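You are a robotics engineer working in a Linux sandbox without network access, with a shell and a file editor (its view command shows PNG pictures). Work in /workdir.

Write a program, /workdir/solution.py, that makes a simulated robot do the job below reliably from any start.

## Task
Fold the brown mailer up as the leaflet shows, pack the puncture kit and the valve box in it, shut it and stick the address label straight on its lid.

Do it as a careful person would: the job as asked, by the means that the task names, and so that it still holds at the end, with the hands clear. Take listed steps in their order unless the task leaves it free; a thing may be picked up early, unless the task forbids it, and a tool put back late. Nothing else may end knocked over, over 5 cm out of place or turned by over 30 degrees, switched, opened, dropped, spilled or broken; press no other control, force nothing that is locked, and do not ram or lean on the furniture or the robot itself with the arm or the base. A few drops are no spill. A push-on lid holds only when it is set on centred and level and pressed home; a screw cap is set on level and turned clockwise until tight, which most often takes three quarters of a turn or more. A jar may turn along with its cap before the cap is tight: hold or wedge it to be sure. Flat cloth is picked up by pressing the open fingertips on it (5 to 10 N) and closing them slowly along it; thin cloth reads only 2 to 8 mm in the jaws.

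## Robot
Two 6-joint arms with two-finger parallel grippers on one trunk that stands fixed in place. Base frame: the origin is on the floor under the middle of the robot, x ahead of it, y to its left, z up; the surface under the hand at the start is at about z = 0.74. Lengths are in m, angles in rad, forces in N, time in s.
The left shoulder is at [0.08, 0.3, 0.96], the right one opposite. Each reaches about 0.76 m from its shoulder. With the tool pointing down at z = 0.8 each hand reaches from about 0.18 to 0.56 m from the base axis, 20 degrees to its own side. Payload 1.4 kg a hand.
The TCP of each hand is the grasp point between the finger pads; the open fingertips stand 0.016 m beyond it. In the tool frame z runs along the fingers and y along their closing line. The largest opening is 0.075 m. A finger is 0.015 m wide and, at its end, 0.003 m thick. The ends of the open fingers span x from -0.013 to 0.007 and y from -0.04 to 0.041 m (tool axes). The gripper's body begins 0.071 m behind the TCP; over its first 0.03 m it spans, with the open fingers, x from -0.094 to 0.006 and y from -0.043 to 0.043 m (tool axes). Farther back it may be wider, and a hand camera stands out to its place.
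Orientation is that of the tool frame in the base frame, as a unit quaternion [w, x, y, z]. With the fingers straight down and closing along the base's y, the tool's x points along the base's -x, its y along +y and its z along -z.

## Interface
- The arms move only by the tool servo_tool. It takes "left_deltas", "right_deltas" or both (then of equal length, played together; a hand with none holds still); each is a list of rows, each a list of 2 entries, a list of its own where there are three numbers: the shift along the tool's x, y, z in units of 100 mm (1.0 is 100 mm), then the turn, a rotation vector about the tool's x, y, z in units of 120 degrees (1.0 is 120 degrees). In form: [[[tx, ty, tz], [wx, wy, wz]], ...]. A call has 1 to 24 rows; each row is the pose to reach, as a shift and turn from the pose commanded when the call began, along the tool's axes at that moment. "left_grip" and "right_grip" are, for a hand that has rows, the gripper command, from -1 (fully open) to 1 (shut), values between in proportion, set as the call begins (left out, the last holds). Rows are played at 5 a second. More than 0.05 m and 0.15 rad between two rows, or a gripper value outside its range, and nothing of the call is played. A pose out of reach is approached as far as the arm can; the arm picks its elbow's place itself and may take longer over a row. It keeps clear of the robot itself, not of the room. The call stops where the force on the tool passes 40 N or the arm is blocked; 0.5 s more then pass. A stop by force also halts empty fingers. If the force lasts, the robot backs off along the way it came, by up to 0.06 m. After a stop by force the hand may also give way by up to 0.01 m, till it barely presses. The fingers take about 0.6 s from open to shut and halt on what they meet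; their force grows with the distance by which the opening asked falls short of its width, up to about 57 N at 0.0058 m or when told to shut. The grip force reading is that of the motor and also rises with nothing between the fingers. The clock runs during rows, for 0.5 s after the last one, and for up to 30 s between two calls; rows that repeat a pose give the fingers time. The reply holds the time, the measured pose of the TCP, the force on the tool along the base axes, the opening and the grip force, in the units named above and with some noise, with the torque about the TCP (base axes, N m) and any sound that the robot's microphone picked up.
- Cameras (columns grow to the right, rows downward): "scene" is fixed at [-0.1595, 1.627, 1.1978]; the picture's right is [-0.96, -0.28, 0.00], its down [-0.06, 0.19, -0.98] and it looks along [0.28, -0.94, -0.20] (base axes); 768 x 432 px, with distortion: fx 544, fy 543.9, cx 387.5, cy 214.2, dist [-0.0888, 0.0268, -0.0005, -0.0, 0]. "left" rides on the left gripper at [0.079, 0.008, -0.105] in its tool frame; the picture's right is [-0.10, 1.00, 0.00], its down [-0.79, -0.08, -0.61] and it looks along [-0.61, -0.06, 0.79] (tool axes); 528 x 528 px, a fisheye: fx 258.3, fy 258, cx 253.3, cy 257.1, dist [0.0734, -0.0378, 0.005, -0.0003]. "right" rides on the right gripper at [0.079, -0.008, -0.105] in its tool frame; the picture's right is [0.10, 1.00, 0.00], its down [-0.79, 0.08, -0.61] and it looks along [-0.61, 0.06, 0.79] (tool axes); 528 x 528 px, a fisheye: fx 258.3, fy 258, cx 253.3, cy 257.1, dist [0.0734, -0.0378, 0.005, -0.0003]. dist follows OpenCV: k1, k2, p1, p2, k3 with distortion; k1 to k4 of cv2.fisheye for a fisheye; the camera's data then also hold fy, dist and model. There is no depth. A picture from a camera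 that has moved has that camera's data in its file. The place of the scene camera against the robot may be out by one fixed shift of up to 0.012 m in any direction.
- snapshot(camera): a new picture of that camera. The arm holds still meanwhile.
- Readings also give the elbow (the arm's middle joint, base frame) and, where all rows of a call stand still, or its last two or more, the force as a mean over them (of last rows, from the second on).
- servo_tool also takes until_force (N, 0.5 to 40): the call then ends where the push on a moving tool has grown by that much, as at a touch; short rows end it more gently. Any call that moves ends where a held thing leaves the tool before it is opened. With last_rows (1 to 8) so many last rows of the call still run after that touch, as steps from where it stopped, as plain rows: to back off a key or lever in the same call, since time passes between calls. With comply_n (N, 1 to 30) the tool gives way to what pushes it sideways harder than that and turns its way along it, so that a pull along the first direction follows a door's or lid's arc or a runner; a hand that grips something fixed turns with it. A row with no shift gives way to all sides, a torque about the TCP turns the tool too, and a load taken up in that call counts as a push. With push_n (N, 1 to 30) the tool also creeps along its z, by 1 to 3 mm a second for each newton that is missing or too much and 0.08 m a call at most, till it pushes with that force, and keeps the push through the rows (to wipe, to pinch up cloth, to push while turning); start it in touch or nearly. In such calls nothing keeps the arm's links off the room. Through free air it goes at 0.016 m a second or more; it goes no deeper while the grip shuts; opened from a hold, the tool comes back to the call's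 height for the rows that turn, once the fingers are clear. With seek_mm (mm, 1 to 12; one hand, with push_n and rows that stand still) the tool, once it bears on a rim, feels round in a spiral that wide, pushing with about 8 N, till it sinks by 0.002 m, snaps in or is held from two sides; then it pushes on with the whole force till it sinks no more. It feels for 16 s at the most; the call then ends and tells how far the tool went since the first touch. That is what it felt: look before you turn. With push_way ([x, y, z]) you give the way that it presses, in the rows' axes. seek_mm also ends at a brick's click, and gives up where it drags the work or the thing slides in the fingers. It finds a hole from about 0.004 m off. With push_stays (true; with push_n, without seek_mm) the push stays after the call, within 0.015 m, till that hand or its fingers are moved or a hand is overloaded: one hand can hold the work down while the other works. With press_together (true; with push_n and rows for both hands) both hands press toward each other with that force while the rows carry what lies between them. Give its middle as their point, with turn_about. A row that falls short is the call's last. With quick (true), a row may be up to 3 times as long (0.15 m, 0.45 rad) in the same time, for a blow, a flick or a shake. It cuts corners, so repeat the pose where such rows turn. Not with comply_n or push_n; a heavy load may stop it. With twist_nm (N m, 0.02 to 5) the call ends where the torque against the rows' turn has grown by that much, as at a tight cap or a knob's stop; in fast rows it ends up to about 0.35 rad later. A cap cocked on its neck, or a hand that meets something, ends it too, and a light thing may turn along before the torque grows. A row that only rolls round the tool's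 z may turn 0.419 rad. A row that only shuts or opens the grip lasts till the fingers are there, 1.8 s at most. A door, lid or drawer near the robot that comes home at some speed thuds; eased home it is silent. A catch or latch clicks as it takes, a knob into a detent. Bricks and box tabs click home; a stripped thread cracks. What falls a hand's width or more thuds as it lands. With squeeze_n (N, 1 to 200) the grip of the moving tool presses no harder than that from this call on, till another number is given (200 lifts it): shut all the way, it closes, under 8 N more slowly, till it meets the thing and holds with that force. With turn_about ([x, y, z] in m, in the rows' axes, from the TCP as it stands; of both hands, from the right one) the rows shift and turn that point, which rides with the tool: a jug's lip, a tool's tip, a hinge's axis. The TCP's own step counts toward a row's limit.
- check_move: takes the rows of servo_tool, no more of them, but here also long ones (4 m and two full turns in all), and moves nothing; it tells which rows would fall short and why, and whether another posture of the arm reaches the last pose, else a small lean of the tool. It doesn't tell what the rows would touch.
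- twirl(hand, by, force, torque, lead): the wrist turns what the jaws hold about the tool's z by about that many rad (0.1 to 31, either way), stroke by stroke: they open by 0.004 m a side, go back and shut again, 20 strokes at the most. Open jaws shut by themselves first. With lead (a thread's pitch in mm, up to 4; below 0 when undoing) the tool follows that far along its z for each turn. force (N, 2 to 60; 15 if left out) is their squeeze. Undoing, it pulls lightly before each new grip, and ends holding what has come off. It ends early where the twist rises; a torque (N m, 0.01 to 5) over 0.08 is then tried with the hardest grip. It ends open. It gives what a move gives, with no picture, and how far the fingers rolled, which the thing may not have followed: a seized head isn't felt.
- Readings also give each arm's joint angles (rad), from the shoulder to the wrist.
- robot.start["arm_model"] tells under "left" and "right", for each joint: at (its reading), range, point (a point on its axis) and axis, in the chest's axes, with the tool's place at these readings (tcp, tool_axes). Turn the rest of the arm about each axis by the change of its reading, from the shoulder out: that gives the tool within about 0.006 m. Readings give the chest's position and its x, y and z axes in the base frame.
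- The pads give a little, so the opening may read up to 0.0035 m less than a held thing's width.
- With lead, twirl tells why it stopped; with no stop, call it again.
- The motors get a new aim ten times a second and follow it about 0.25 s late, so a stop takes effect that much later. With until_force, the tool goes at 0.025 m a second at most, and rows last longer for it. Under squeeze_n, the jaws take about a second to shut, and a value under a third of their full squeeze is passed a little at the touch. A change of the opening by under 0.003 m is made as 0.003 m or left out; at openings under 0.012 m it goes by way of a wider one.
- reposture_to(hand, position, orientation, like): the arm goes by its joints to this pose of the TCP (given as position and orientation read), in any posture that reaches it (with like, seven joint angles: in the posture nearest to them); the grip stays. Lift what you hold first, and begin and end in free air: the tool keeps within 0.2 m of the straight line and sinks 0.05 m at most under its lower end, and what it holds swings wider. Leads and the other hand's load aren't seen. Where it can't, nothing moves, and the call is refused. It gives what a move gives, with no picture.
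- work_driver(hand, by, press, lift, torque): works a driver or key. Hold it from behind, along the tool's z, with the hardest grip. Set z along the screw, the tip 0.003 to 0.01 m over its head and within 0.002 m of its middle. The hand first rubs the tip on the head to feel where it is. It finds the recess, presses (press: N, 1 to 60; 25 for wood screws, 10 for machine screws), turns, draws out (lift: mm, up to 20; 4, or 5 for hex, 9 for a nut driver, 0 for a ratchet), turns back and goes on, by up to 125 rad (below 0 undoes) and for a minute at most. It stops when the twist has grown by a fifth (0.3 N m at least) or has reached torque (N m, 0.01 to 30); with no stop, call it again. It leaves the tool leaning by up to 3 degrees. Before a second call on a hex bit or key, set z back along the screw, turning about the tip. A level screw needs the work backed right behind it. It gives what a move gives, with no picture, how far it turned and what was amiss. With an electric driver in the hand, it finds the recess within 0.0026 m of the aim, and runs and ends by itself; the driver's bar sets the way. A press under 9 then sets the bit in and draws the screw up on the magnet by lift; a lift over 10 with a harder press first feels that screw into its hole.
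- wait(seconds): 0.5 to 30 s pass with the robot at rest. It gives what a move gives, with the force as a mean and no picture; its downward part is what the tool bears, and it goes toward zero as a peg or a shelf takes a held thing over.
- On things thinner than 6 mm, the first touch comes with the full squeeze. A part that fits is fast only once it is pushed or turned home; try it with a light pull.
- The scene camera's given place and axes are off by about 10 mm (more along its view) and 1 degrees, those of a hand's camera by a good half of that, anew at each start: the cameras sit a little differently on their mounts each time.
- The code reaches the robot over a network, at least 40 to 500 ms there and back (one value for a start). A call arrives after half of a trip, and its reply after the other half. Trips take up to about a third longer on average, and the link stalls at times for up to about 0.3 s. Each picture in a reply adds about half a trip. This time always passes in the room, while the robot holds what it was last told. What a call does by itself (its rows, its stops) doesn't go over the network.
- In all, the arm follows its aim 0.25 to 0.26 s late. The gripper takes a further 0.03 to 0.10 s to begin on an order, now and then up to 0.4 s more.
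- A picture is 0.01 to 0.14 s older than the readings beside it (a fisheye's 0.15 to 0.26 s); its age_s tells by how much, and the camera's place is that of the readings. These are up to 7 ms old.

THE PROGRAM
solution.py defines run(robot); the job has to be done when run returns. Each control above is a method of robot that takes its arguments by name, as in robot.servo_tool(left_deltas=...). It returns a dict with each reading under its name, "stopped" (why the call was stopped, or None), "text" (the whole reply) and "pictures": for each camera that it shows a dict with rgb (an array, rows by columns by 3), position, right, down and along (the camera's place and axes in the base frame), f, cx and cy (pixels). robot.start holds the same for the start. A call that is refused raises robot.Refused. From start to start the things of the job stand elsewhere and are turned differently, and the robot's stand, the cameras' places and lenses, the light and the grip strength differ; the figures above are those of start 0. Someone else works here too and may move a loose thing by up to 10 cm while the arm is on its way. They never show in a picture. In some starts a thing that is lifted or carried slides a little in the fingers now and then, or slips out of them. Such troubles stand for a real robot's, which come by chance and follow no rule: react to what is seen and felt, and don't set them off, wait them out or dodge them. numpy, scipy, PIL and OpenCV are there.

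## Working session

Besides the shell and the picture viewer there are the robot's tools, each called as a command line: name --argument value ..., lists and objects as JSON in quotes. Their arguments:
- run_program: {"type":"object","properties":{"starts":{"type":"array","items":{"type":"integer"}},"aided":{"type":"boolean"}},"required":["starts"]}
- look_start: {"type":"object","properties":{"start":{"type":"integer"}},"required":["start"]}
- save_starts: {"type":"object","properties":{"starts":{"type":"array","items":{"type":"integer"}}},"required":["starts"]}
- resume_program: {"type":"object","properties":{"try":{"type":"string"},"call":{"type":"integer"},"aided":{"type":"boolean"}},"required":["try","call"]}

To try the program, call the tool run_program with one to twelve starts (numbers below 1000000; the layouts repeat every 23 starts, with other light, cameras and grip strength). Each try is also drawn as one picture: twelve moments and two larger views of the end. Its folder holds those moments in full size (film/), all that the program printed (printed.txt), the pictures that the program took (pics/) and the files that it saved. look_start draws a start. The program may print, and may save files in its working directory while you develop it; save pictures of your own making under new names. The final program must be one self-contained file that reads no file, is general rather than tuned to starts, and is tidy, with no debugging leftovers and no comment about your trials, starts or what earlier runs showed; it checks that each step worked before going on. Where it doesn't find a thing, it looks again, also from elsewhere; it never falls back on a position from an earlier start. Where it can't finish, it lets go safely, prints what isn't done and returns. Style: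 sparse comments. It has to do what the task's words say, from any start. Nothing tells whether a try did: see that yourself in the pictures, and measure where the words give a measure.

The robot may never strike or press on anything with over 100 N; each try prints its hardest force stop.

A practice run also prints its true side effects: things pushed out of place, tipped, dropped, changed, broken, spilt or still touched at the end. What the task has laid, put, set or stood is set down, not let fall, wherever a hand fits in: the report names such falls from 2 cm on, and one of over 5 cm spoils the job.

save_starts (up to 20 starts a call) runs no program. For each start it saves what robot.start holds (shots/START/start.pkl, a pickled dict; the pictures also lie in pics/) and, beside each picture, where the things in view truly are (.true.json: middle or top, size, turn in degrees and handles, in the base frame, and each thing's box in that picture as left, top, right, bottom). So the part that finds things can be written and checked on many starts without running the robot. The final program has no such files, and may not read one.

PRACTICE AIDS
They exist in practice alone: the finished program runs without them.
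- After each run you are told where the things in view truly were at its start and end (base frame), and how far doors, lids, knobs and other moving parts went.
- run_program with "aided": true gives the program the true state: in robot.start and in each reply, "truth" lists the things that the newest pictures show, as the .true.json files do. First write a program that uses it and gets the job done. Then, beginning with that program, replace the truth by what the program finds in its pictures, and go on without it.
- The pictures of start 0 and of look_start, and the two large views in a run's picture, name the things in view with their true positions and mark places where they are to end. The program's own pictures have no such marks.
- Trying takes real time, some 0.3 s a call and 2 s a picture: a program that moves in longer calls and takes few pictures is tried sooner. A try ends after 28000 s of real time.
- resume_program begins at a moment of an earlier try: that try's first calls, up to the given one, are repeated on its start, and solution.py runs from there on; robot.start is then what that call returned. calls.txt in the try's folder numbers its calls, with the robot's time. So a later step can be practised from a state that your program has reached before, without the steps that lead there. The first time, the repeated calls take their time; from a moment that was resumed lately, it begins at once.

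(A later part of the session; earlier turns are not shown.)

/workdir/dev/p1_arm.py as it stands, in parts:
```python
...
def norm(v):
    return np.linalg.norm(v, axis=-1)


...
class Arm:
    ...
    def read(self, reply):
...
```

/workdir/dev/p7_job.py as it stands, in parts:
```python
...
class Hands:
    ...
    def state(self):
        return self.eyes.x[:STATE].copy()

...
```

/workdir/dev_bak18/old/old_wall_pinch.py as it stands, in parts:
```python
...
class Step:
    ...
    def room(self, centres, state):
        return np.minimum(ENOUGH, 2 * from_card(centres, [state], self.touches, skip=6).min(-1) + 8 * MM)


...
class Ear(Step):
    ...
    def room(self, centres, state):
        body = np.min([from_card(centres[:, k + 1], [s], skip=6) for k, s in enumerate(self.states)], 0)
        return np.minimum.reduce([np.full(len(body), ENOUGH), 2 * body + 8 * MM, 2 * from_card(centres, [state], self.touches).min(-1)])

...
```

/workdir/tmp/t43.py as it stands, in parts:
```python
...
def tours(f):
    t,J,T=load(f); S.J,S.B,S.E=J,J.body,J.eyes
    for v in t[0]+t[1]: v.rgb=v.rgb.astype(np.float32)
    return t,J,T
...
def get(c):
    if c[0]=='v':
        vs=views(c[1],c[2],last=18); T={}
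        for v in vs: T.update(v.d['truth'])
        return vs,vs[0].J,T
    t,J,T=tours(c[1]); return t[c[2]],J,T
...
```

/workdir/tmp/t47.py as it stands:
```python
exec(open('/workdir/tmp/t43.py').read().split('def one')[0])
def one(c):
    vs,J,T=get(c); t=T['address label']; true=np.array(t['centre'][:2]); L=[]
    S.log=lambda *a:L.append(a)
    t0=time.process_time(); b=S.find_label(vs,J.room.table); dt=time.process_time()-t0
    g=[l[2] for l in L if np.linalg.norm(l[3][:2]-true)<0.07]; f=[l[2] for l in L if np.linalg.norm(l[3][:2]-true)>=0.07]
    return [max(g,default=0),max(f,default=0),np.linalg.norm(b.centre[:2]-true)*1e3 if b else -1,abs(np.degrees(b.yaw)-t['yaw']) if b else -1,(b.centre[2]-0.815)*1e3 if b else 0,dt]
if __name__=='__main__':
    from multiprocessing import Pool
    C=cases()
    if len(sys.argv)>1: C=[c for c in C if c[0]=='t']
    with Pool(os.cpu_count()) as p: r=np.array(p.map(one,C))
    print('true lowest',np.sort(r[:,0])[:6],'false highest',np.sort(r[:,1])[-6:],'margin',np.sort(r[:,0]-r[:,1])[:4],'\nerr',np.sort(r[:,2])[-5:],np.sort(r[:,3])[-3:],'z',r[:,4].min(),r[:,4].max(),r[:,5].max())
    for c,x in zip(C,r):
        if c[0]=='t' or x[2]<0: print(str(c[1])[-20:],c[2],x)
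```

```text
truly, parts that move: brown mailer right inner wall turns from 90 (shut) to 0 (open) degrees: 0 at the start, 0 to 0 on the way, 0 at the end; brown mailer right wall top turns from 90 (shut) to 0 (open) degrees: 0 at the start, 0 to 0 on the way, 0 at the end; brown mailer right lid wing turns from 90 (shut) to 0 (open) degrees: 0 at the start, 0 to 0 on the way, 0 at the end; brown mailer right outer wall turns from 90 (shut) to 0 (open) degrees: 0 at the start, 0 to 0 on the way, 0 at the end; brown mailer right back ear turns from 90 (shut) to 0 (open) degrees: 0 at the start, 0 to 0 on the way, 0 at the end; brown mailer tuck flap turns from 90 (shut) to 0 (open) degrees: -0 at the start, -0 to -0 on the way, -0 at the end; brown mailer right front ear turns from 90 (shut) to 0 (open) degrees: -0 at the start, -0 to -0 on the way, -0 at the end; brown mailer lid turns from 90 (shut) to 0 (open) degrees: -0 at the start, -0 to -0 on the way, -0 at the end

start 1033: the program ran to its end; ended at 54 s after 37 calls; force stops 0; side effects: none; picture: runs/092_start1033/film.png
truly, at the start (base frame, m): brown mailer middle [0.447, 0.001, 0.741], turned -80.0 degrees; puncture kit middle [0.411, 0.36, 0.748], turned -64.0 degrees; brown mailer inside top [0.451, 0.002, 0.743], turned -80.0 degrees; valve box middle [0.555, 0.275, 0.748], turned 130.0 degrees; address label middle [0.585, -0.26, 0.815], turned -58.0 degrees; brown mailer right front ear middle [0.38, -0.12, 0.741], turned to -0.0 degrees (shut 90.0, open 0.0); brown mailer front wall middle [0.36, -0.015, 0.741], turned to 0.0 degrees (shut 90.0, open 0.0); brown mailer right outer wall middle [0.467, -0.108, 0.741], turned to 0.0 degrees (shut 90.0, open 0.0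); brown mailer right wall top middle [0.473, -0.139, 0.741], turned to 0.0 degrees (shut 90.0, open 0.0); brown mailer right inner wall middle [0.478, -0.168, 0.741], turned to 0.0 degrees (shut 90.0, open 0.0); brown mailer left front ear middle [0.341, 0.09, 0.741], turned to -0.0 degrees (shut 90.0, open 0.0); brown mailer right back ear middle [0.553, -0.089, 0.741], turned to 0.0 degrees (shut 90.0, open 0.0); brown mailer left outer wall middle [0.427, 0.11, 0.741], turned to 0.0 degrees (shut 90.0, open 0.0); brown mailer back wall middle [0.535, 0.017, 0.741], turned to -0.0 degrees (shut 90.0, open 0.0); brown mailer left wall top middle [0.421, 0.14, 0.741], turned to 0.0 degrees (shut 90.0, open 0.0); label feeder middle [0.607, -0.246, 0.777], turned -58.0 degrees
truly, at the end (base frame, m): brown mailer middle [0.447, 0.001, 0.741], turned -80.0 degrees; puncture kit middle [0.411, 0.36, 0.748], turned -64.0 degrees; brown mailer inside top [0.451, 0.002, 0.743], turned -80.0 degrees; valve box middle [0.555, 0.275, 0.748], turned 130.0 degrees; address label middle [0.585, -0.26, 0.815], turned -58.0 degrees; brown mailer right front ear middle [0.38, -0.12, 0.741], turned to -0.0 degrees (shut 90.0, open 0.0); brown mailer front wall middle [0.36, -0.015, 0.741], turned to 0.0 degrees (shut 90.0, open 0.0); brown mailer right outer wall middle [0.467, -0.108, 0.741], turned to 0.0 degrees (shut 90.0, open 0.0); brown mailer right wall top middle [0.473, -0.139, 0.741], turned to 0.0 degrees (shut 90.0, open 0.0); brown mailer right inner wall middle [0.478, -0.168, 0.741], turned to 0.0 degrees (shut 90.0, open 0.0); brown mailer left front ear middle [0.341, 0.09, 0.741], turned to -0.0 degrees (shut 90.0, open 0.0); brown mailer left inner wall middle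 [0.416, 0.17, 0.741], turned to 0.0 degrees (shut 90.0, open 0.0); brown mailer right back ear middle [0.553, -0.089, 0.741], turned to 0.0 degrees (shut 90.0, open 0.0); brown mailer left wall top middle [0.421, 0.14, 0.741], turned to 0.0 degrees (shut 90.0, open 0.0); brown mailer back wall middle [0.535, 0.017, 0.741], turned to -0.0 degrees (shut 90.0, open 0.0); brown mailer left outer wall middle [0.427, 0.11, 0.741], turned to 0.0 degrees (shut 90.0, open 0.0)
truly, parts that move: brown mailer right front ear turns from 90 (shut) to 0 (open) degrees: -0 at the start, -0 to -0 on the way, -0 at the end; brown mailer front wall turns from 90 (shut) to 0 (open) degrees: 0 at the start, 0 to 0 on the way, 0 at the end; brown mailer right outer wall turns from 90 (shut) to 0 (open) degrees: 0 at the start, 0 to 0 on the way, 0 at the end; brown mailer right wall top turns from 90 (shut) to 0 (open) degrees: 0 at the start, 0 to 0 on the way, 0 at the end; brown mailer right inner wall turns from 90 (shut) to 0 (open) degrees: 0 at the start, 0 to 0 on the way, 0 at the end; brown mailer left front ear turns from 90 (shut) to 0 (open) degrees: -0 at the start, -0 to -0 on the way, -0 at the end; brown mailer right back ear turns from 90 (shut) to 0 (open) degrees: 0 at the start, 0 to 0 on the way, 0 at the end; brown mailer left outer wall turns from 90 (shut) to 0 (open) degrees: 0 at the start, 0 to 0 on the way, 0 at the end

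start 1014: the program ran to its end; ended at 56 s after 37 calls; force stops 0; side effects: none; picture: runs/092_start1014/film.png
truly, at the start (base frame, m): brown mailer middle [0.443, 0.106, 0.741], turned -68.0 degrees; puncture kit middle [0.391, 0.404, 0.748], turned -130.0 degrees; brown mailer inside top [0.446, 0.107, 0.743], turned -68.0 degrees; valve box middle [0.532, 0.401, 0.748], turned -53.0 degrees; address label middle [0.329, -0.149, 0.815], turned -68.0 degrees; label feeder middle [0.354, -0.139, 0.777], turned -68.0 degrees; brown mailer left inner wall middle [0.379, 0.266, 0.741], turned to 0.0 degrees (shut 90.0, open 0.0); brown mailer left front ear middle [0.321, 0.173, 0.741], turned to -0.0 degrees (shut 90.0, open 0.0); brown mailer left wall top middle [0.39, 0.238, 0.741], turned to 0.0 degrees (shut 90.0, open 0.0); brown mailer front wall middle [0.36, 0.073, 0.741], turned to 0.0 degrees (shut 90.0, open 0.0); brown mailer right front ear middle [0.401, -0.026, 0.741], turned to -0.0 degrees (shut 90.0, open 0.0); brown mailer left outer wall middle [0.402, 0.209, 0.741], turned to 0.0 degrees (shut 90.0, open 0.0); brown mailer left back ear middle [0.485, 0.238, 0.741], turned to 0.0 degrees (shut 90.0, open 0.0); brown mailer right outer wall middle [0.483, 0.003, 0.741], turned to 0.0 degrees (shut 90.0, open 0.0); brown mailer right wall top middle [0.495, -0.026, 0.741], turned to 0.0 degrees (shut 90.0, open 0.0); brown mailer right inner wall middle [0.506, -0.054, 0.741], turned to 0.0 degrees (shut 90.0, open 0.0)
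truly, at the end (base frame, m): brown mailer middle [0.443, 0.106, 0.741], turned -68.0 degrees; puncture kit middle [0.391, 0.404, 0.748], turned -130.0 degrees; brown mailer inside top [0.446, 0.107, 0.743], turned -68.0 degrees; valve box middle [0.532, 0.401, 0.748], turned -53.0 degrees; address label middle [0.329, -0.149, 0.815], turned -68.0 degrees; label feeder middle [0.354, -0.139, 0.777], turned -68.0 degrees; brown mailer right front ear middle [0.401, -0.026, 0.741], turned to -0.0 degrees (shut 90.0, open 0.0); brown mailer left inner wall middle [0.379, 0.266, 0.741], turned to 0.0 degrees (shut 90.0, open 0.0); brown mailer left wall top middle [0.39, 0.238, 0.741], turned to 0.0 degrees (shut 90.0, open 0.0); brown mailer left front ear middle [0.321, 0.173, 0.741], turned to -0.0 degrees (shut 90.0, open 0.0); brown mailer left outer wall middle [0.402, 0.209, 0.741], turned to 0.0 degrees (shut 90.0, open 0.0); brown mailer front wall middle [0.36, 0.073, 0.741], turned to 0.0 degrees (shut 90.0, open 0.0); brown mailer right inner wall middle [0.506, -0.054, 0.741], turned to 0.0 degrees (shut 90.0, open 0.0); brown mailer right wall top middle [0.495, -0.026, 0.741], turned to 0.0 degrees (shut 90.0, open 0.0); brown mailer right outer wall middle [0.483, 0.003, 0.741], turned to 0.0 degrees (shut 90.0, open 0.0); brown mailer left back ear middle [0.485, 0.238, 0.741], turned to 0.0 degrees (shut 90.0, open 0.0)
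truly, parts that move: brown mailer left inner wall turns from 90 (shut) to 0 (open) degrees: 0 at the start, 0 to 0 on the way, 0 at the end; brown mailer left front ear turns from 90 (shut) to 0 (open) degrees: -0 at the start, -0 to -0 on the way, -0 at the end; brown mailer left wall top turns from 90 (shut) to 0 (open) degrees: 0 at the start, 0 to 0 on the way, 0 at the end; brown mailer front wall turns from 90 (shut) to 0 (open) degrees: 0 at the start, 0 to 0 on the way, 0 at the end; brown mailer right front ear turns from 90 (shut) to 0 (open) degrees: -0 at the start, -0 to -0 on the way, -0 at the end; brown mailer left outer wall turns from 90 (shut) to 0 (open) degrees: 0 at the start, 0 to 0 on the way, 0 at the end; brown mailer left back ear turns from 90 (shut) to 0 (open) degrees: 0 at the start, 0 to 0 on the way, 0 at the end; brown mailer right outer wall turns from 90 (shut) to 0 (open) degrees: 0 at the start, 0 to 0 on the way, 0 at the end

start 1015: the program ran to its end; ended at 57 s after 37 calls; force stops 0; side effects: none; picture: runs/092_start1015/film.png
truly, at the start (base frame, m): brown mailer middle [0.555, -0.011, 0.741], turned 70.0 degrees; puncture kit middle [0.244, 0.245, 0.748], turned 178.0 degrees; brown mailer inside top [0.551, -0.01, 0.743], turned 70.0 degrees; valve box middle [0.474, 0.223, 0.748], turned -49.0 degrees; address label middle [0.249, -0.425, 0.815], turned -81.0 degrees; brown mailer tuck flap middle [0.311, 0.078, 0.741], turned to -0.0 degrees (shut 90.0, open 0.0); brown mailer lid middle [0.389, 0.05, 0.741], turned to -0.0 degrees (shut 90.0, open 0.0); brown mailer right lid wing middle [0.42, 0.137, 0.741], turned to 0.0 degrees (shut 90.0, open 0.0); brown mailer left lid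 wing middle [0.356, -0.036, 0.741], turned to 0.0 degrees (shut 90.0, open 0.0); brown mailer back wall middle [0.471, 0.02, 0.741], turned to -0.0 degrees (shut 90.0, open 0.0); brown mailer right back ear middle [0.51, 0.12, 0.741], turned to 0.0 degrees (shut 90.0, open 0.0); brown mailer left back ear middle [0.436, -0.081, 0.741], turned to 0.0 degrees (shut 90.0, open 0.0); brown mailer left inner wall middle [0.496, -0.173, 0.741], turned to 0.0 degrees (shut 90.0, open 0.0); brown mailer left wall top middle [0.506, -0.144, 0.741], turned to 0.0 degrees (shut 90.0, open 0.0); brown mailer left outer wall middle [0.517, -0.115, 0.741], turned to 0.0 degrees (shut 90.0, open 0.0); brown mailer right outer wall middle [0.593, 0.093, 0.741], turned to 0.0 degrees (shut 90.0, open 0.0)
truly, at the end (base frame, m): brown mailer middle [0.555, -0.011, 0.741], turned 70.0 degrees; puncture kit middle [0.244, 0.245, 0.748], turned 178.0 degrees; brown mailer inside top [0.551, -0.01, 0.743], turned 70.0 degrees; valve box middle [0.474, 0.223, 0.748], turned -49.0 degrees; address label middle [0.249, -0.425, 0.815], turned -81.0 degrees; brown mailer left lid wing middle [0.356, -0.036, 0.741], turned to 0.0 degrees (shut 90.0, open 0.0); brown mailer left back ear middle [0.436, -0.081, 0.741], turned to 0.0 degrees (shut 90.0, open 0.0); brown mailer left inner wall middle [0.496, -0.173, 0.741], turned to 0.0 degrees (shut 90.0, open 0.0); brown mailer lid middle [0.389, 0.05, 0.741], turned to -0.0 degrees (shut 90.0, open 0.0); brown mailer left wall top middle [0.506, -0.144, 0.741], turned to 0.0 degrees (shut 90.0, open 0.0); brown mailer tuck flap middle [0.311, 0.078, 0.741], turned to -0.0 degrees (shut 90.0, open 0.0); brown mailer left outer wall middle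 [0.517, -0.115, 0.741], turned to 0.0 degrees (shut 90.0, open 0.0); brown mailer back wall middle [0.471, 0.02, 0.741], turned to -0.0 degrees (shut 90.0, open 0.0); label feeder middle [0.274, -0.422, 0.777], turned -81.0 degrees; brown mailer right lid wing middle [0.42, 0.137, 0.741], turned to 0.0 degrees (shut 90.0, open 0.0); brown mailer left front ear middle [0.601, -0.142, 0.741], turned to -0.0 degrees (shut 90.0, open 0.0)
truly, parts that move: brown mailer tuck flap turns from 90 (shut) to 0 (open) degrees: -0 at the start, -0 to -0 on the way, -0 at the end; brown mailer lid turns from 90 (shut) to 0 (open) degrees: -0 at the start, -0 to -0 on the way, -0 at the end; brown mailer right lid wing turns from 90 (shut) to 0 (open) degrees: 0 at the start, 0 to 0 on the way, 0 at the end; brown mailer left lid wing turns from 90 (shut) to 0 (open) degrees: 0 at the start, 0 to 0 on the way, 0 at the end; brown mailer back wall turns from 90 (shut) to 0 (open) degrees: -0 at the start, -0 to -0 on the way, -0 at the end; brown mailer right back ear turns from 90 (shut) to 0 (open) degrees: 0 at the start, 0 to 0 on the way, 0 at the end; brown mailer left back ear turns from 90 (shut) to 0 (open) degrees: 0 at the start, 0 to 0 on the way, 0 at the end; brown mailer left inner wall turns from 90 (shut) to 0 (open) degrees: 0 at the start, 0 to 0 on the way, 0 at the end

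start 1004: the program ran to its end; ended at 52 s after 37 calls; force stops 0; side effects: none; picture: runs/092_start1004/film.png
truly, at the start (base frame, m): brown mailer middle [0.442, 0.047, 0.741], turned -153.0 degrees; puncture kit middle [0.387, 0.247, 0.748], turned -8.0 degrees; brown mailer inside top [0.443, 0.043, 0.743], turned -153.0 degrees; valve box middle [0.505, 0.301, 0.748], turned 96.0 degrees; address label middle [0.325, -0.212, 0.815], turned -91.0 degrees; label feeder middle [0.351, -0.212, 0.777], turned -91.0 degrees; brown mailer right back ear middle [0.386, -0.08, 0.741], turned to 0.0 degrees (shut 90.0, open 0.0); brown mailer right inner wall middle [0.288, -0.032, 0.741], turned to 0.0 degrees (shut 90.0, open 0.0); brown mailer right wall top middle [0.315, -0.018, 0.741], turned to 0.0 degrees (shut 90.0, open 0.0); brown mailer right outer wall middle [0.343, -0.004, 0.741], turned to 0.0 degrees (shut 90.0, open 0.0); brown mailer front wall middle [0.401, 0.126, 0.741], turned to 0.0 degrees (shut 90.0, open 0.0); brown mailer right lid wing middle [0.44, -0.154, 0.741], turned to 0.0 degrees (shut 90.0, open 0.0); brown mailer right front ear middle [0.306, 0.076, 0.741], turned to -0.0 degrees (shut 90.0, open 0.0); brown mailer left front ear middle [0.497, 0.174, 0.741], turned to -0.0 degrees (shut 90.0, open 0.0); brown mailer back wall middle [0.482, -0.033, 0.741], turned to -0.0 degrees (shut 90.0, open 0.0); brown mailer lid middle [0.522, -0.111, 0.741], turned to -0.0 degrees (shut 90.0, open 0.0)
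truly, at the end (base frame, m): brown mailer middle [0.442, 0.047, 0.741], turned -153.0 degrees; puncture kit middle [0.387, 0.247, 0.748], turned -8.0 degrees; brown mailer inside top [0.443, 0.043, 0.743], turned -153.0 degrees; valve box middle [0.505, 0.301, 0.748], turned 96.0 degrees; address label middle [0.325, -0.212, 0.815], turned -91.0 degrees; label feeder middle [0.351, -0.212, 0.777], turned -91.0 degrees; brown mailer right back ear middle [0.386, -0.08, 0.741], turned to 0.0 degrees (shut 90.0, open 0.0); brown mailer right inner wall middle [0.288, -0.032, 0.741], turned to 0.0 degrees (shut 90.0, open 0.0); brown mailer right wall top middle [0.315, -0.018, 0.741], turned to 0.0 degrees (shut 90.0, open 0.0); brown mailer right lid wing middle [0.44, -0.154, 0.741], turned to 0.0 degrees (shut 90.0, open 0.0); brown mailer right outer wall middle [0.343, -0.004, 0.741], turned to 0.0 degrees (shut 90.0, open 0.0); brown mailer back wall middle [0.482, -0.033, 0.741], turned to -0.0 degrees (shut 90.0, open 0.0); brown mailer lid middle [0.522, -0.111, 0.741], turned to -0.0 degrees (shut 90.0, open 0.0); brown mailer right front ear middle [0.306, 0.076, 0.741], turned to -0.0 degrees (shut 90.0, open 0.0); brown mailer tuck flap middle [0.56, -0.185, 0.741], turned to -0.0 degrees (shut 90.0, open 0.0); brown mailer front wall middle [0.401, 0.126, 0.741], turned to 0.0 degrees (shut 90.0, open 0.0)
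truly, parts that move: brown mailer right back ear turns from 90 (shut) to 0 (open) degrees: 0 at the start, 0 to 0 on the way, 0 at the end; brown mailer right inner wall turns from 90 (shut) to 0 (open) degrees: 0 at the start, 0 to 0 on the way, 0 at the end; brown mailer right wall top turns from 90 (shut) to 0 (open) degrees: 0 at the start, 0 to 0 on the way, 0 at the end; brown mailer right outer wall turns from 90 (shut) to 0 (open) degrees: 0 at the start, 0 to 0 on the way, 0 at the end; brown mailer front wall turns from 90 (shut) to 0 (open) degrees: 0 at the start, 0 to 0 on the way, 0 at the end; brown mailer right lid wing turns from 90 (shut) to 0 (open) degrees: 0 at the start, 0 to 0 on the way, 0 at the end; brown mailer right front ear turns from 90 (shut) to 0 (open) degrees: -0 at the start, -0 to -0 on the way, -0 at the end; brown mailer left front ear turns from 90 (shut) to 0 (open) degrees: -0 at the start, -0 to -0 on the way, -0 at the end

start 1005: the program ran to its end; ended at 66 s after 37 calls; force stops 0; side effects: none; picture: runs/092_start1005/film.png
truly, at the start (base frame, m): brown mailer middle [0.462, -0.029, 0.741], turned -147.0 degrees; puncture kit middle [0.288, 0.214, 0.748], turned -99.0 degrees; brown mailer inside top [0.464, -0.032, 0.743], turned -147.0 degrees; valve box middle [0.39, 0.232, 0.748], turned 23.0 degrees; address label middle [0.511, -0.396, 0.815], turned -62.0 degrees; brown mailer right inner wall middle [0.318, -0.123, 0.741], turned to 0.0 degrees (shut 90.0, open 0.0); brown mailer right wall top middle [0.344, -0.107, 0.741], turned to 0.0 degrees (shut 90.0, open 0.0); brown mailer front wall middle [0.414, 0.045, 0.741], turned to 0.0 degrees (shut 90.0, open 0.0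); brown mailer right outer wall middle [0.369, -0.09, 0.741], turned to 0.0 degrees (shut 90.0, open 0.0); brown mailer right front ear middle [0.324, -0.014, 0.741], turned to -0.0 degrees (shut 90.0, open 0.0); brown mailer right back ear middle [0.421, -0.161, 0.741], turned to 0.0 degrees (shut 90.0, open 0.0); brown mailer left front ear middle [0.504, 0.103, 0.741], turned to -0.0 degrees (shut 90.0, open 0.0); brown mailer right lid wing middle [0.483, -0.228, 0.741], turned to 0.0 degrees (shut 90.0, open 0.0); brown mailer back wall middle [0.511, -0.103, 0.741], turned to -0.0 degrees (shut 90.0, open 0.0); brown mailer left outer wall middle [0.555, 0.032, 0.741], turned to 0.0 degrees (shut 90.0, open 0.0); brown mailer lid middle [0.559, -0.176, 0.741], turned to -0.0 degrees (shut 90.0, open 0.0)
truly, at the end (base frame, m): brown mailer middle [0.462, -0.029, 0.741], turned -147.0 degrees; puncture kit middle [0.288, 0.214, 0.748], turned -99.0 degrees; brown mailer inside top [0.464, -0.032, 0.743], turned -147.0 degrees; valve box middle [0.39, 0.232, 0.748], turned 23.0 degrees; address label middle [0.511, -0.396, 0.815], turned -62.0 degrees; brown mailer right inner wall middle [0.318, -0.123, 0.741], turned to 0.0 degrees (shut 90.0, open 0.0); brown mailer right wall top middle [0.344, -0.107, 0.741], turned to 0.0 degrees (shut 90.0, open 0.0); brown mailer right outer wall middle [0.369, -0.09, 0.741], turned to 0.0 degrees (shut 90.0, open 0.0); brown mailer right back ear middle [0.421, -0.161, 0.741], turned to 0.0 degrees (shut 90.0, open 0.0); brown mailer right front ear middle [0.324, -0.014, 0.741], turned to -0.0 degrees (shut 90.0, open 0.0); brown mailer right lid wing middle [0.483, -0.228, 0.741], turned to 0.0 degrees (shut 90.0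, open 0.0); brown mailer back wall middle [0.511, -0.103, 0.741], turned to -0.0 degrees (shut 90.0, open 0.0); brown mailer front wall middle [0.414, 0.045, 0.741], turned to 0.0 degrees (shut 90.0, open 0.0); brown mailer lid middle [0.559, -0.176, 0.741], turned to -0.0 degrees (shut 90.0, open 0.0); brown mailer left outer wall middle [0.555, 0.032, 0.741], turned to 0.0 degrees (shut 90.0, open 0.0); label feeder middle [0.534, -0.384, 0.777], turned -62.0 degrees
truly, parts that move: brown mailer right inner wall turns from 90 (shut) to 0 (open) degrees: 0 at the start, 0 to 0 on the way, 0 at the end; brown mailer right wall top turns from 90 (shut) to 0 (open) degrees: 0 at the start, 0 to 0 on the way, 0 at the end; brown mailer front wall turns from 90 (shut) to 0 (open) degrees: 0 at the start, 0 to 0 on the way, 0 at the end; brown mailer right outer wall turns from 90 (shut) to 0 (open) degrees: 0 at the start, 0 to 0 on the way, 0 at the end; brown mailer right front ear turns from 90 (shut) to 0 (open) degrees: -0 at the start, -0 to -0 on the way, -0 at the end; brown mailer right back ear turns from 90 (shut) to 0 (open) degrees: 0 at the start, 0 to 0 on the way, 0 at the end; brown mailer left front ear turns from 90 (shut) to 0 (open) degrees: -0 at the start, -0 to -0 on the way, -0 at the end; brown mailer right lid wing turns from 90 (shut) to 0 (open) degrees: 0 at the start, 0 to 0 on the way, 0 at the end

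start 1018: the program ran to its end; ended at 62 s after 37 calls; force stops 0; side effects: none; picture: runs/092_start1018/film.png
truly, at the start (base frame, m): brown mailer middle [0.34, 0.121, 0.741], turned -109.0 degrees; puncture kit middle [0.359, 0.399, 0.748], turned -168.0 degrees; brown mailer inside top [0.344, 0.12, 0.743], turned -109.0 degrees; valve box middle [0.493, 0.376, 0.748], turned 126.0 degrees; address label middle [0.512, -0.208, 0.815], turned -69.0 degrees; brown mailer right wall top middle [0.294, -0.013, 0.741], turned to 0.0 degrees (shut 90.0, open 0.0); brown mailer right inner wall middle [0.285, -0.042, 0.741], turned to 0.0 degrees (shut 90.0, open 0.0); brown mailer right outer wall middle [0.304, 0.016, 0.741], turned to 0.0 degrees (shut 90.0, open 0.0); brown mailer right front ear middle [0.223, 0.048, 0.741], turned to -0.0 degrees (shut 90.0, open 0.0); brown mailer right back ear middle [0.389, -0.009, 0.741], turned to 0.0 degrees (shut 90.0, open 0.0); brown mailer front wall middle [0.256, 0.15, 0.741], turned to 0.0 degrees (shut 90.0, open 0.0); brown mailer left front ear middle [0.292, 0.251, 0.741], turned to -0.0 degrees (shut 90.0, open 0.0); brown mailer back wall middle [0.425, 0.092, 0.741], turned to -0.0 degrees (shut 90.0, open 0.0); brown mailer left outer wall middle [0.376, 0.226, 0.741], turned to 0.0 degrees (shut 90.0, open 0.0); brown mailer left wall top middle [0.386, 0.255, 0.741], turned to 0.0 degrees (shut 90.0, open 0.0); brown mailer left inner wall middle [0.396, 0.284, 0.741], turned to 0.0 degrees (shut 90.0, open 0.0)
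truly, at the end (base frame, m): brown mailer middle [0.34, 0.121, 0.741], turned -109.0 degrees; puncture kit middle [0.359, 0.399, 0.748], turned -168.0 degrees; brown mailer inside top [0.344, 0.12, 0.743], turned -109.0 degrees; valve box middle [0.493, 0.376, 0.748], turned 126.0 degrees; address label middle [0.512, -0.208, 0.815], turned -69.0 degrees; brown mailer right inner wall middle [0.285, -0.042, 0.741], turned to 0.0 degrees (shut 90.0, open 0.0); brown mailer right wall top middle [0.294, -0.013, 0.741], turned to 0.0 degrees (shut 90.0, open 0.0); brown mailer left front ear middle [0.292, 0.251, 0.741], turned to -0.0 degrees (shut 90.0, open 0.0); brown mailer right outer wall middle [0.304, 0.016, 0.741], turned to 0.0 degrees (shut 90.0, open 0.0); brown mailer right back ear middle [0.389, -0.009, 0.741], turned to 0.0 degrees (shut 90.0, open 0.0); brown mailer left inner wall middle [0.396, 0.284, 0.741], turned to 0.0 degrees (shut 90.0, open 0.0); brown mailer left wall top middle [0.386, 0.255, 0.741], turned to 0.0 degrees (shut 90.0, open 0.0); brown mailer left outer wall middle [0.376, 0.226, 0.741], turned to 0.0 degrees (shut 90.0, open 0.0); brown mailer right front ear middle [0.223, 0.048, 0.741], turned to -0.0 degrees (shut 90.0, open 0.0); brown mailer right lid wing middle [0.479, -0.024, 0.741], turned to 0.0 degrees (shut 90.0, open 0.0); brown mailer front wall middle [0.256, 0.15, 0.741], turned to 0.0 degrees (shut 90.0, open 0.0)
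truly, parts that move: brown mailer right wall top turns from 90 (shut) to 0 (open) degrees: 0 at the start, 0 to 0 on the way, 0 at the end; brown mailer right inner wall turns from 90 (shut) to 0 (open) degrees: 0 at the start, 0 to 0 on the way, 0 at the end; brown mailer right outer wall turns from 90 (shut) to 0 (open) degrees: 0 at the start, 0 to 0 on the way, 0 at the end; brown mailer right front ear turns from 90 (shut) to 0 (open) degrees: -0 at the start, -0 to -0 on the way, -0 at the end; brown mailer right back ear turns from 90 (shut) to 0 (open) degrees: 0 at the start, 0 to 0 on the way, 0 at the end; brown mailer front wall turns from 90 (shut) to 0 (open) degrees: 0 at the start, 0 to 0 on the way, 0 at the end; brown mailer left front ear turns from 90 (shut) to 0 (open) degrees: -0 at the start, -0 to -0 on the way, -0 at the end; brown mailer back wall turns from 90 (shut) to 0 (open) degrees: -0 at the start, -0 to -0 on the way, -0 at the end

start 1021: the program ran to its end; ended at 58 s after 37 calls; force stops 0; side effects: none; picture: runs/092_start1021/film.png
truly, at the start (base frame, m): brown mailer middle [0.564, 0.148, 0.741], turned 114.0 degrees; puncture kit middle [0.398, 0.388, 0.748], turned -67.0 degrees; brown mailer inside top [0.56, 0.147, 0.743], turned 114.0 degrees; valve box middle [0.608, 0.394, 0.748], turned 19.0 degrees; address label middle [0.525, -0.194, 0.815], turned -80.0 degrees; brown mailer tuck flap middle [0.327, 0.041, 0.741], turned to -0.0 degrees (shut 90.0, open 0.0); brown mailer right lid wing middle [0.363, 0.159, 0.741], turned to 0.0 degrees (shut 90.0, open 0.0); brown mailer left lid wing middle [0.439, -0.009, 0.741], turned to 0.0 degrees (shut 90.0, open 0.0); brown mailer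 lid middle [0.403, 0.076, 0.741], turned to 0.0 degrees (shut 90.0, open 0.0); brown mailer right back ear middle [0.44, 0.21, 0.741], turned to 0.0 degrees (shut 90.0, open 0.0); brown mailer right inner wall middle [0.493, 0.305, 0.741], turned to 0.0 degrees (shut 90.0, open 0.0); brown mailer right wall top middle [0.505, 0.278, 0.741], turned to 0.0 degrees (shut 90.0, open 0.0); brown mailer right outer wall middle [0.518, 0.25, 0.741], turned to 0.0 degrees (shut 90.0, open 0.0); brown mailer back wall middle [0.482, 0.112, 0.741], turned to 0.0 degrees (shut 90.0, open 0.0); brown mailer left back ear middle [0.528, 0.015, 0.741], turned to 0.0 degrees (shut 90.0, open 0.0); label feeder middle [0.551, -0.189, 0.777], turned -80.0 degrees
truly, at the end (base frame, m): brown mailer middle [0.564, 0.148, 0.741], turned 114.0 degrees; puncture kit middle [0.398, 0.388, 0.748], turned -67.0 degrees; brown mailer inside top [0.56, 0.147, 0.743], turned 114.0 degrees; valve box middle [0.608, 0.394, 0.748], turned 19.0 degrees; address label middle [0.525, -0.194, 0.815], turned -80.0 degrees; brown mailer tuck flap middle [0.327, 0.041, 0.741], turned to -0.0 degrees (shut 90.0, open 0.0); brown mailer left lid wing middle [0.439, -0.009, 0.741], turned to 0.0 degrees (shut 90.0, open 0.0); brown mailer right lid wing middle [0.363, 0.159, 0.741], turned to 0.0 degrees (shut 90.0, open 0.0); label feeder middle [0.551, -0.189, 0.777], turned -80.0 degrees; brown mailer right back ear middle [0.44, 0.21, 0.741], turned to 0.0 degrees (shut 90.0, open 0.0); brown mailer lid middle [0.403, 0.076, 0.741], turned to 0.0 degrees (shut 90.0, open 0.0); brown mailer right inner wall middle [0.493, 0.305, 0.741], turned to 0.0 degrees (shut 90.0, open 0.0); brown mailer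 right wall top middle [0.505, 0.278, 0.741], turned to 0.0 degrees (shut 90.0, open 0.0); brown mailer left back ear middle [0.528, 0.015, 0.741], turned to 0.0 degrees (shut 90.0, open 0.0); brown mailer right outer wall middle [0.518, 0.25, 0.741], turned to 0.0 degrees (shut 90.0, open 0.0); brown mailer back wall middle [0.482, 0.112, 0.741], turned to 0.0 degrees (shut 90.0, open 0.0)
truly, parts that move: brown mailer tuck flap turns from 90 (shut) to 0 (open) degrees: -0 at the start, -0 to -0 on the way, -0 at the end; brown mailer right lid wing turns from 90 (shut) to 0 (open) degrees: 0 at the start, 0 to 0 on the way, 0 at the end; brown mailer left lid wing turns from 90 (shut) to 0 (open) degrees: 0 at the start, 0 to 0 on the way, 0 at the end; brown mailer lid turns from 90 (shut) to 0 (open) degrees: 0 at the start, 0 to 0 on the way, 0 at the end; brown mailer right back ear turns from 90 (shut) to 0 (open) degrees: 0 at the start, 0 to 0 on the way, 0 at the end; brown mailer right inner wall turns from 90 (shut) to 0 (open) degrees: 0 at the start, 0 to 0 on the way, 0 at the end; brown mailer right wall top turns from 90 (shut) to 0 (open) degrees: 0 at the start, 0 to 0 on the way, 0 at the end; brown mailer right outer wall turns from 90 (shut) to 0 (open) degrees: 0 at the start, 0 to 0 on the way, 0 at the end
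```

```bash
cd /workdir/tmp; grep -l FAILED ../runs/092_*/printed.txt; OMP_NUM_THREADS=1 python3 t47.py t | sed 's/.tours.pkl//' ; cat > t49.py <<'EOF'
exec(open('/workdir/tmp/t43.py').read().split('def one')[0])
for f in sorted(glob.glob('/workdir/runs/092_*/tours.pkl')):
    t,J,T=tours(f); s=f.split('/')[-2]
    for k in S.BOXES:
        b=J.room.blocks[k]; s+=' %s %.0f %.0f'%(k[:3],np.linalg.norm(b.centre[:2]-T[k]['centre'][:2])*1e3,(np.degrees(b.yaw)-T[k]['yaw']+90)%180-90)
    m=T['brown mailer']; s+=' mailer %.0f %.1f'%(np.linalg.norm(J.state[:2]-m['centre'][:2])*1e3,(np.degrees(J.state[2])-m['yaw']+180)%360-180)
    l=J.room.blocks.get('leaflet'); s+=f" leaflet {l and l.centre[:2]} {T.get('mailer leaflet',{}).get('centre')}"
    print(s)
EOF
python3 t49.py
```

```text
true lowest [0.791 0.813 0.916 0.94  0.963 0.967] false highest [0.607 0.613 0.613 0.627 0.627 0.629] margin [0.305 0.313 0.356 0.358] 
err [24.279 26.006 29.043 30.024 37.52 ] [2.35  2.619 5.336] z 0.0 0.0 2.172289585999998
91_start20 0 [1.    0.613 2.049 1.446 0.    2.093]
91_start20 1 [ 1.     0.    16.543  0.287  0.     1.762]
91_start21 0 [1.    0.    5.993 0.519 0.    1.816]
91_start21 1 [ 1.     0.567 11.463  0.944  0.     1.74 ]
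91_start43 0 [1.   0.6  1.56 1.51 0.   1.91]
91_start43 1 [ 0.987  0.587 24.006  0.128  0.     1.411]
_start1004 0 [ 0.94   0.627 13.101  0.999  0.     1.38 ]
_start1004 1 [ 0.916  0.    13.091  0.335  0.     1.456]
_start1005 0 [1.    0.433 5.378 0.1   0.    1.732]
_start1005 1 [ 0.987  0.629 37.52   0.821  0.     1.591]
_start1009 0 [1.    0.6   5.157 1.796 0.    1.987]
_start1009 1 [ 1.     0.604 14.099  0.097  0.     2.023]
_start1010 0 [1.    0.    3.423 0.324 0.    1.928]
_start1010 1 [ 1.     0.613 29.043  1.753  0.     1.92 ]
_start1014 0 [0.967 0.44  7.437 1.438 0.    2.104]
_start1014 1 [ 0.791  0.486 17.194  2.08   0.     1.477]
_start1015 0 [0.963 0.607 9.86  0.214 0.    1.353]
_start1015 1 [ 0.813  0.44  30.024  5.336  0.     1.215]
_start1018 0 [ 1.     0.627 26.006  2.35   0.     2.172]
_start1018 1 [ 0.973  0.534 24.279  0.01   0.     1.908]
_start1021 0 [1.    0.    3.889 0.552 0.    1.781]
_start1021 1 [ 0.987  0.58  16.359  2.619  0.     1.84 ]
_start1032 0 [0.993 0.593 2.867 1.452 0.    2.066]
_start1032 1 [ 1.     0.    20.527  0.353  0.     1.576]
_start1033 0 [1.    0.    9.799 0.751 0.    1.908]
_start1033 1 [ 1.     0.547 14.032  1.54   0.     1.507]
092_start1004 pun 4 -1 val 9 -2 mailer 11 -1.7 leaflet [ 0.702 -0.366] [0.737, -0.344, 0.873]
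092_start1005 pun 3 -1 val 1 1 mailer 2 -0.2 leaflet [ 0.756 -0.457] [0.776, -0.441, 0.873]
092_start1009 pun 13 -0 val 14 -1 mailer 10 -0.7 leaflet [ 0.816 -0.261] None
092_start1010 pun 1 0 val 1 0 mailer 3 0.1 leaflet [ 0.842 -0.293] None
092_start1014 pun 15 2 val 16 1 mailer 11 1.1 leaflet [ 0.772 -0.31 ] [0.774, -0.318, 0.873]
092_start1015 pun 7 -0 val 7 1 mailer 8 0.2 leaflet [ 0.719 -0.46 ] [0.718, -0.456, 0.873]
092_start1018 pun 18 4 val 22 3 mailer 14 2.6 leaflet [ 0.783 -0.256] [0.78, -0.287, 0.873]
092_start1021 pun 2 1 val 1 -0 mailer 1 0.4 leaflet [ 0.822 -0.263] None
092_start1032 pun 11 -1 val 10 -1 mailer 7 -0.7 leaflet [ 0.813 -0.261] None
092_start1033 pun 4 -0 val 8 -0 mailer 9 -0.3 leaflet [ 0.836 -0.308] None
```

```bash
cd /workdir/dev; ./final.sh; cp ../solution.py ../tmp/final_093.py; md5sum ../solution.py; diff ../tmp/final_089.py ../solution.py
```

```text
unused []
undefined []
2864 lines, longest 159
62c886bf86c92f271c86c9c545d8e973  ../solution.py
2225a2226,2230
>     @staticmethod
>     def match(label, view, height_sd):
>         """Fit the label to the view by its part on the feeder: what lies behind the free end may be as bright as it is."""
>         return label.trace(view, view.glow, 0.2, height_sd=height_sd, from_y=MM - label.half[1])
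> 
2228,2229c2233
<         # What lies behind the free end may be as bright as the label, so that edge is taken in last.
<         share = self.label.trace(view, view.glow, 0.2, height_sd=4 * MM, from_y=MM - self.label.half[1])
---
>         share = self.match(self.label, view, 4 * MM)
2273c2277
< FEEDER = 0.075
---
> LABEL, FEEDER = (0.076, 0.114, 0), 0.075
2308a2313,2320
> def distinct(hits, count):
>     poses = []
>     for _, pose in hits:
>         if all(travel(pose, other) > 0.06 for other in poses):
>             poses.append(pose)
>     return poses[:count]
> 
> 
2313,2317c2325
<     poses = []
<     for _, pose in search(mosaic(views, votes, TABLE).filled(0), OUTLINES, wider, np.arange(-180, 180, 5)):
<         if all(travel(pose, other) > 0.06 for other in poses):
<             poses.append(pose)
<     return poses[:4]
---
>     return distinct(search(mosaic(views, votes, TABLE).filled(0), OUTLINES, wider, np.arange(-180, 180, 5)), 4)
2347,2350c2355,2368
<     glow = mosaic(views, [view.glow - np.median(view.glow) for view in views], TABLE + FEEDER).filled(0)
<     score, pose = search(glow, [rectangle(0.076, 0.114)], [rectangle(0.116, 0.114, 0.026)], np.arange(-165, -14, 5),
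<                          table.distance(MAP + TABLE * UP) < 0.03)[0]
<     return Block(*pose, (0.076, 0.114, 0), TABLE + FEEDER) if score > 0.45 else None
---
>     """The label on its dark feeder: of the bright patches under each view, the one whose outline two views bear out best."""
>     best = 0.75, None
>     for view in views:
>         glow = mosaic([view], [view.glow - np.median(view.glow)], TABLE + FEEDER)
>         near = ~glow.mask & (table.distance(MAP + TABLE * UP) < 0.03) & (norm(MAP[..., :2] - view.p[:2]) < 0.4)
>         hits = search(glow.filled(0), [rectangle(*LABEL[:2])], [rectangle(0.116, 0.114, 0.026)], np.arange(-165, -14, 5), near)
>         for pose in distinct(hits, 3):
>             label = Block(*pose, LABEL, TABLE + FEEDER)
>             if Label.match(label, view, MM) > 0.6:
>                 fits = [copy(label) for _ in views]
>                 merit, *pose = np.mean(sorted((Label.match(fit, other, MM), *fit.pose) for fit, other in zip(fits, views))[-2:], 0)
>                 if merit > best[0]:
>                     best = merit, Block(*pose, LABEL, TABLE + FEEDER)
>     return best[1]
2357c2375
<         label = Block(*state[:2] + Label.ACROSS * MM * polar(deg(state[2])), state[2], (0.076, 0.114, 0), TABLE + TOP * MM)
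---
>         label = Block(*state[:2] + Label.ACROSS * MM * polar(deg(state[2])), state[2], LABEL, TABLE + TOP * MM)
```

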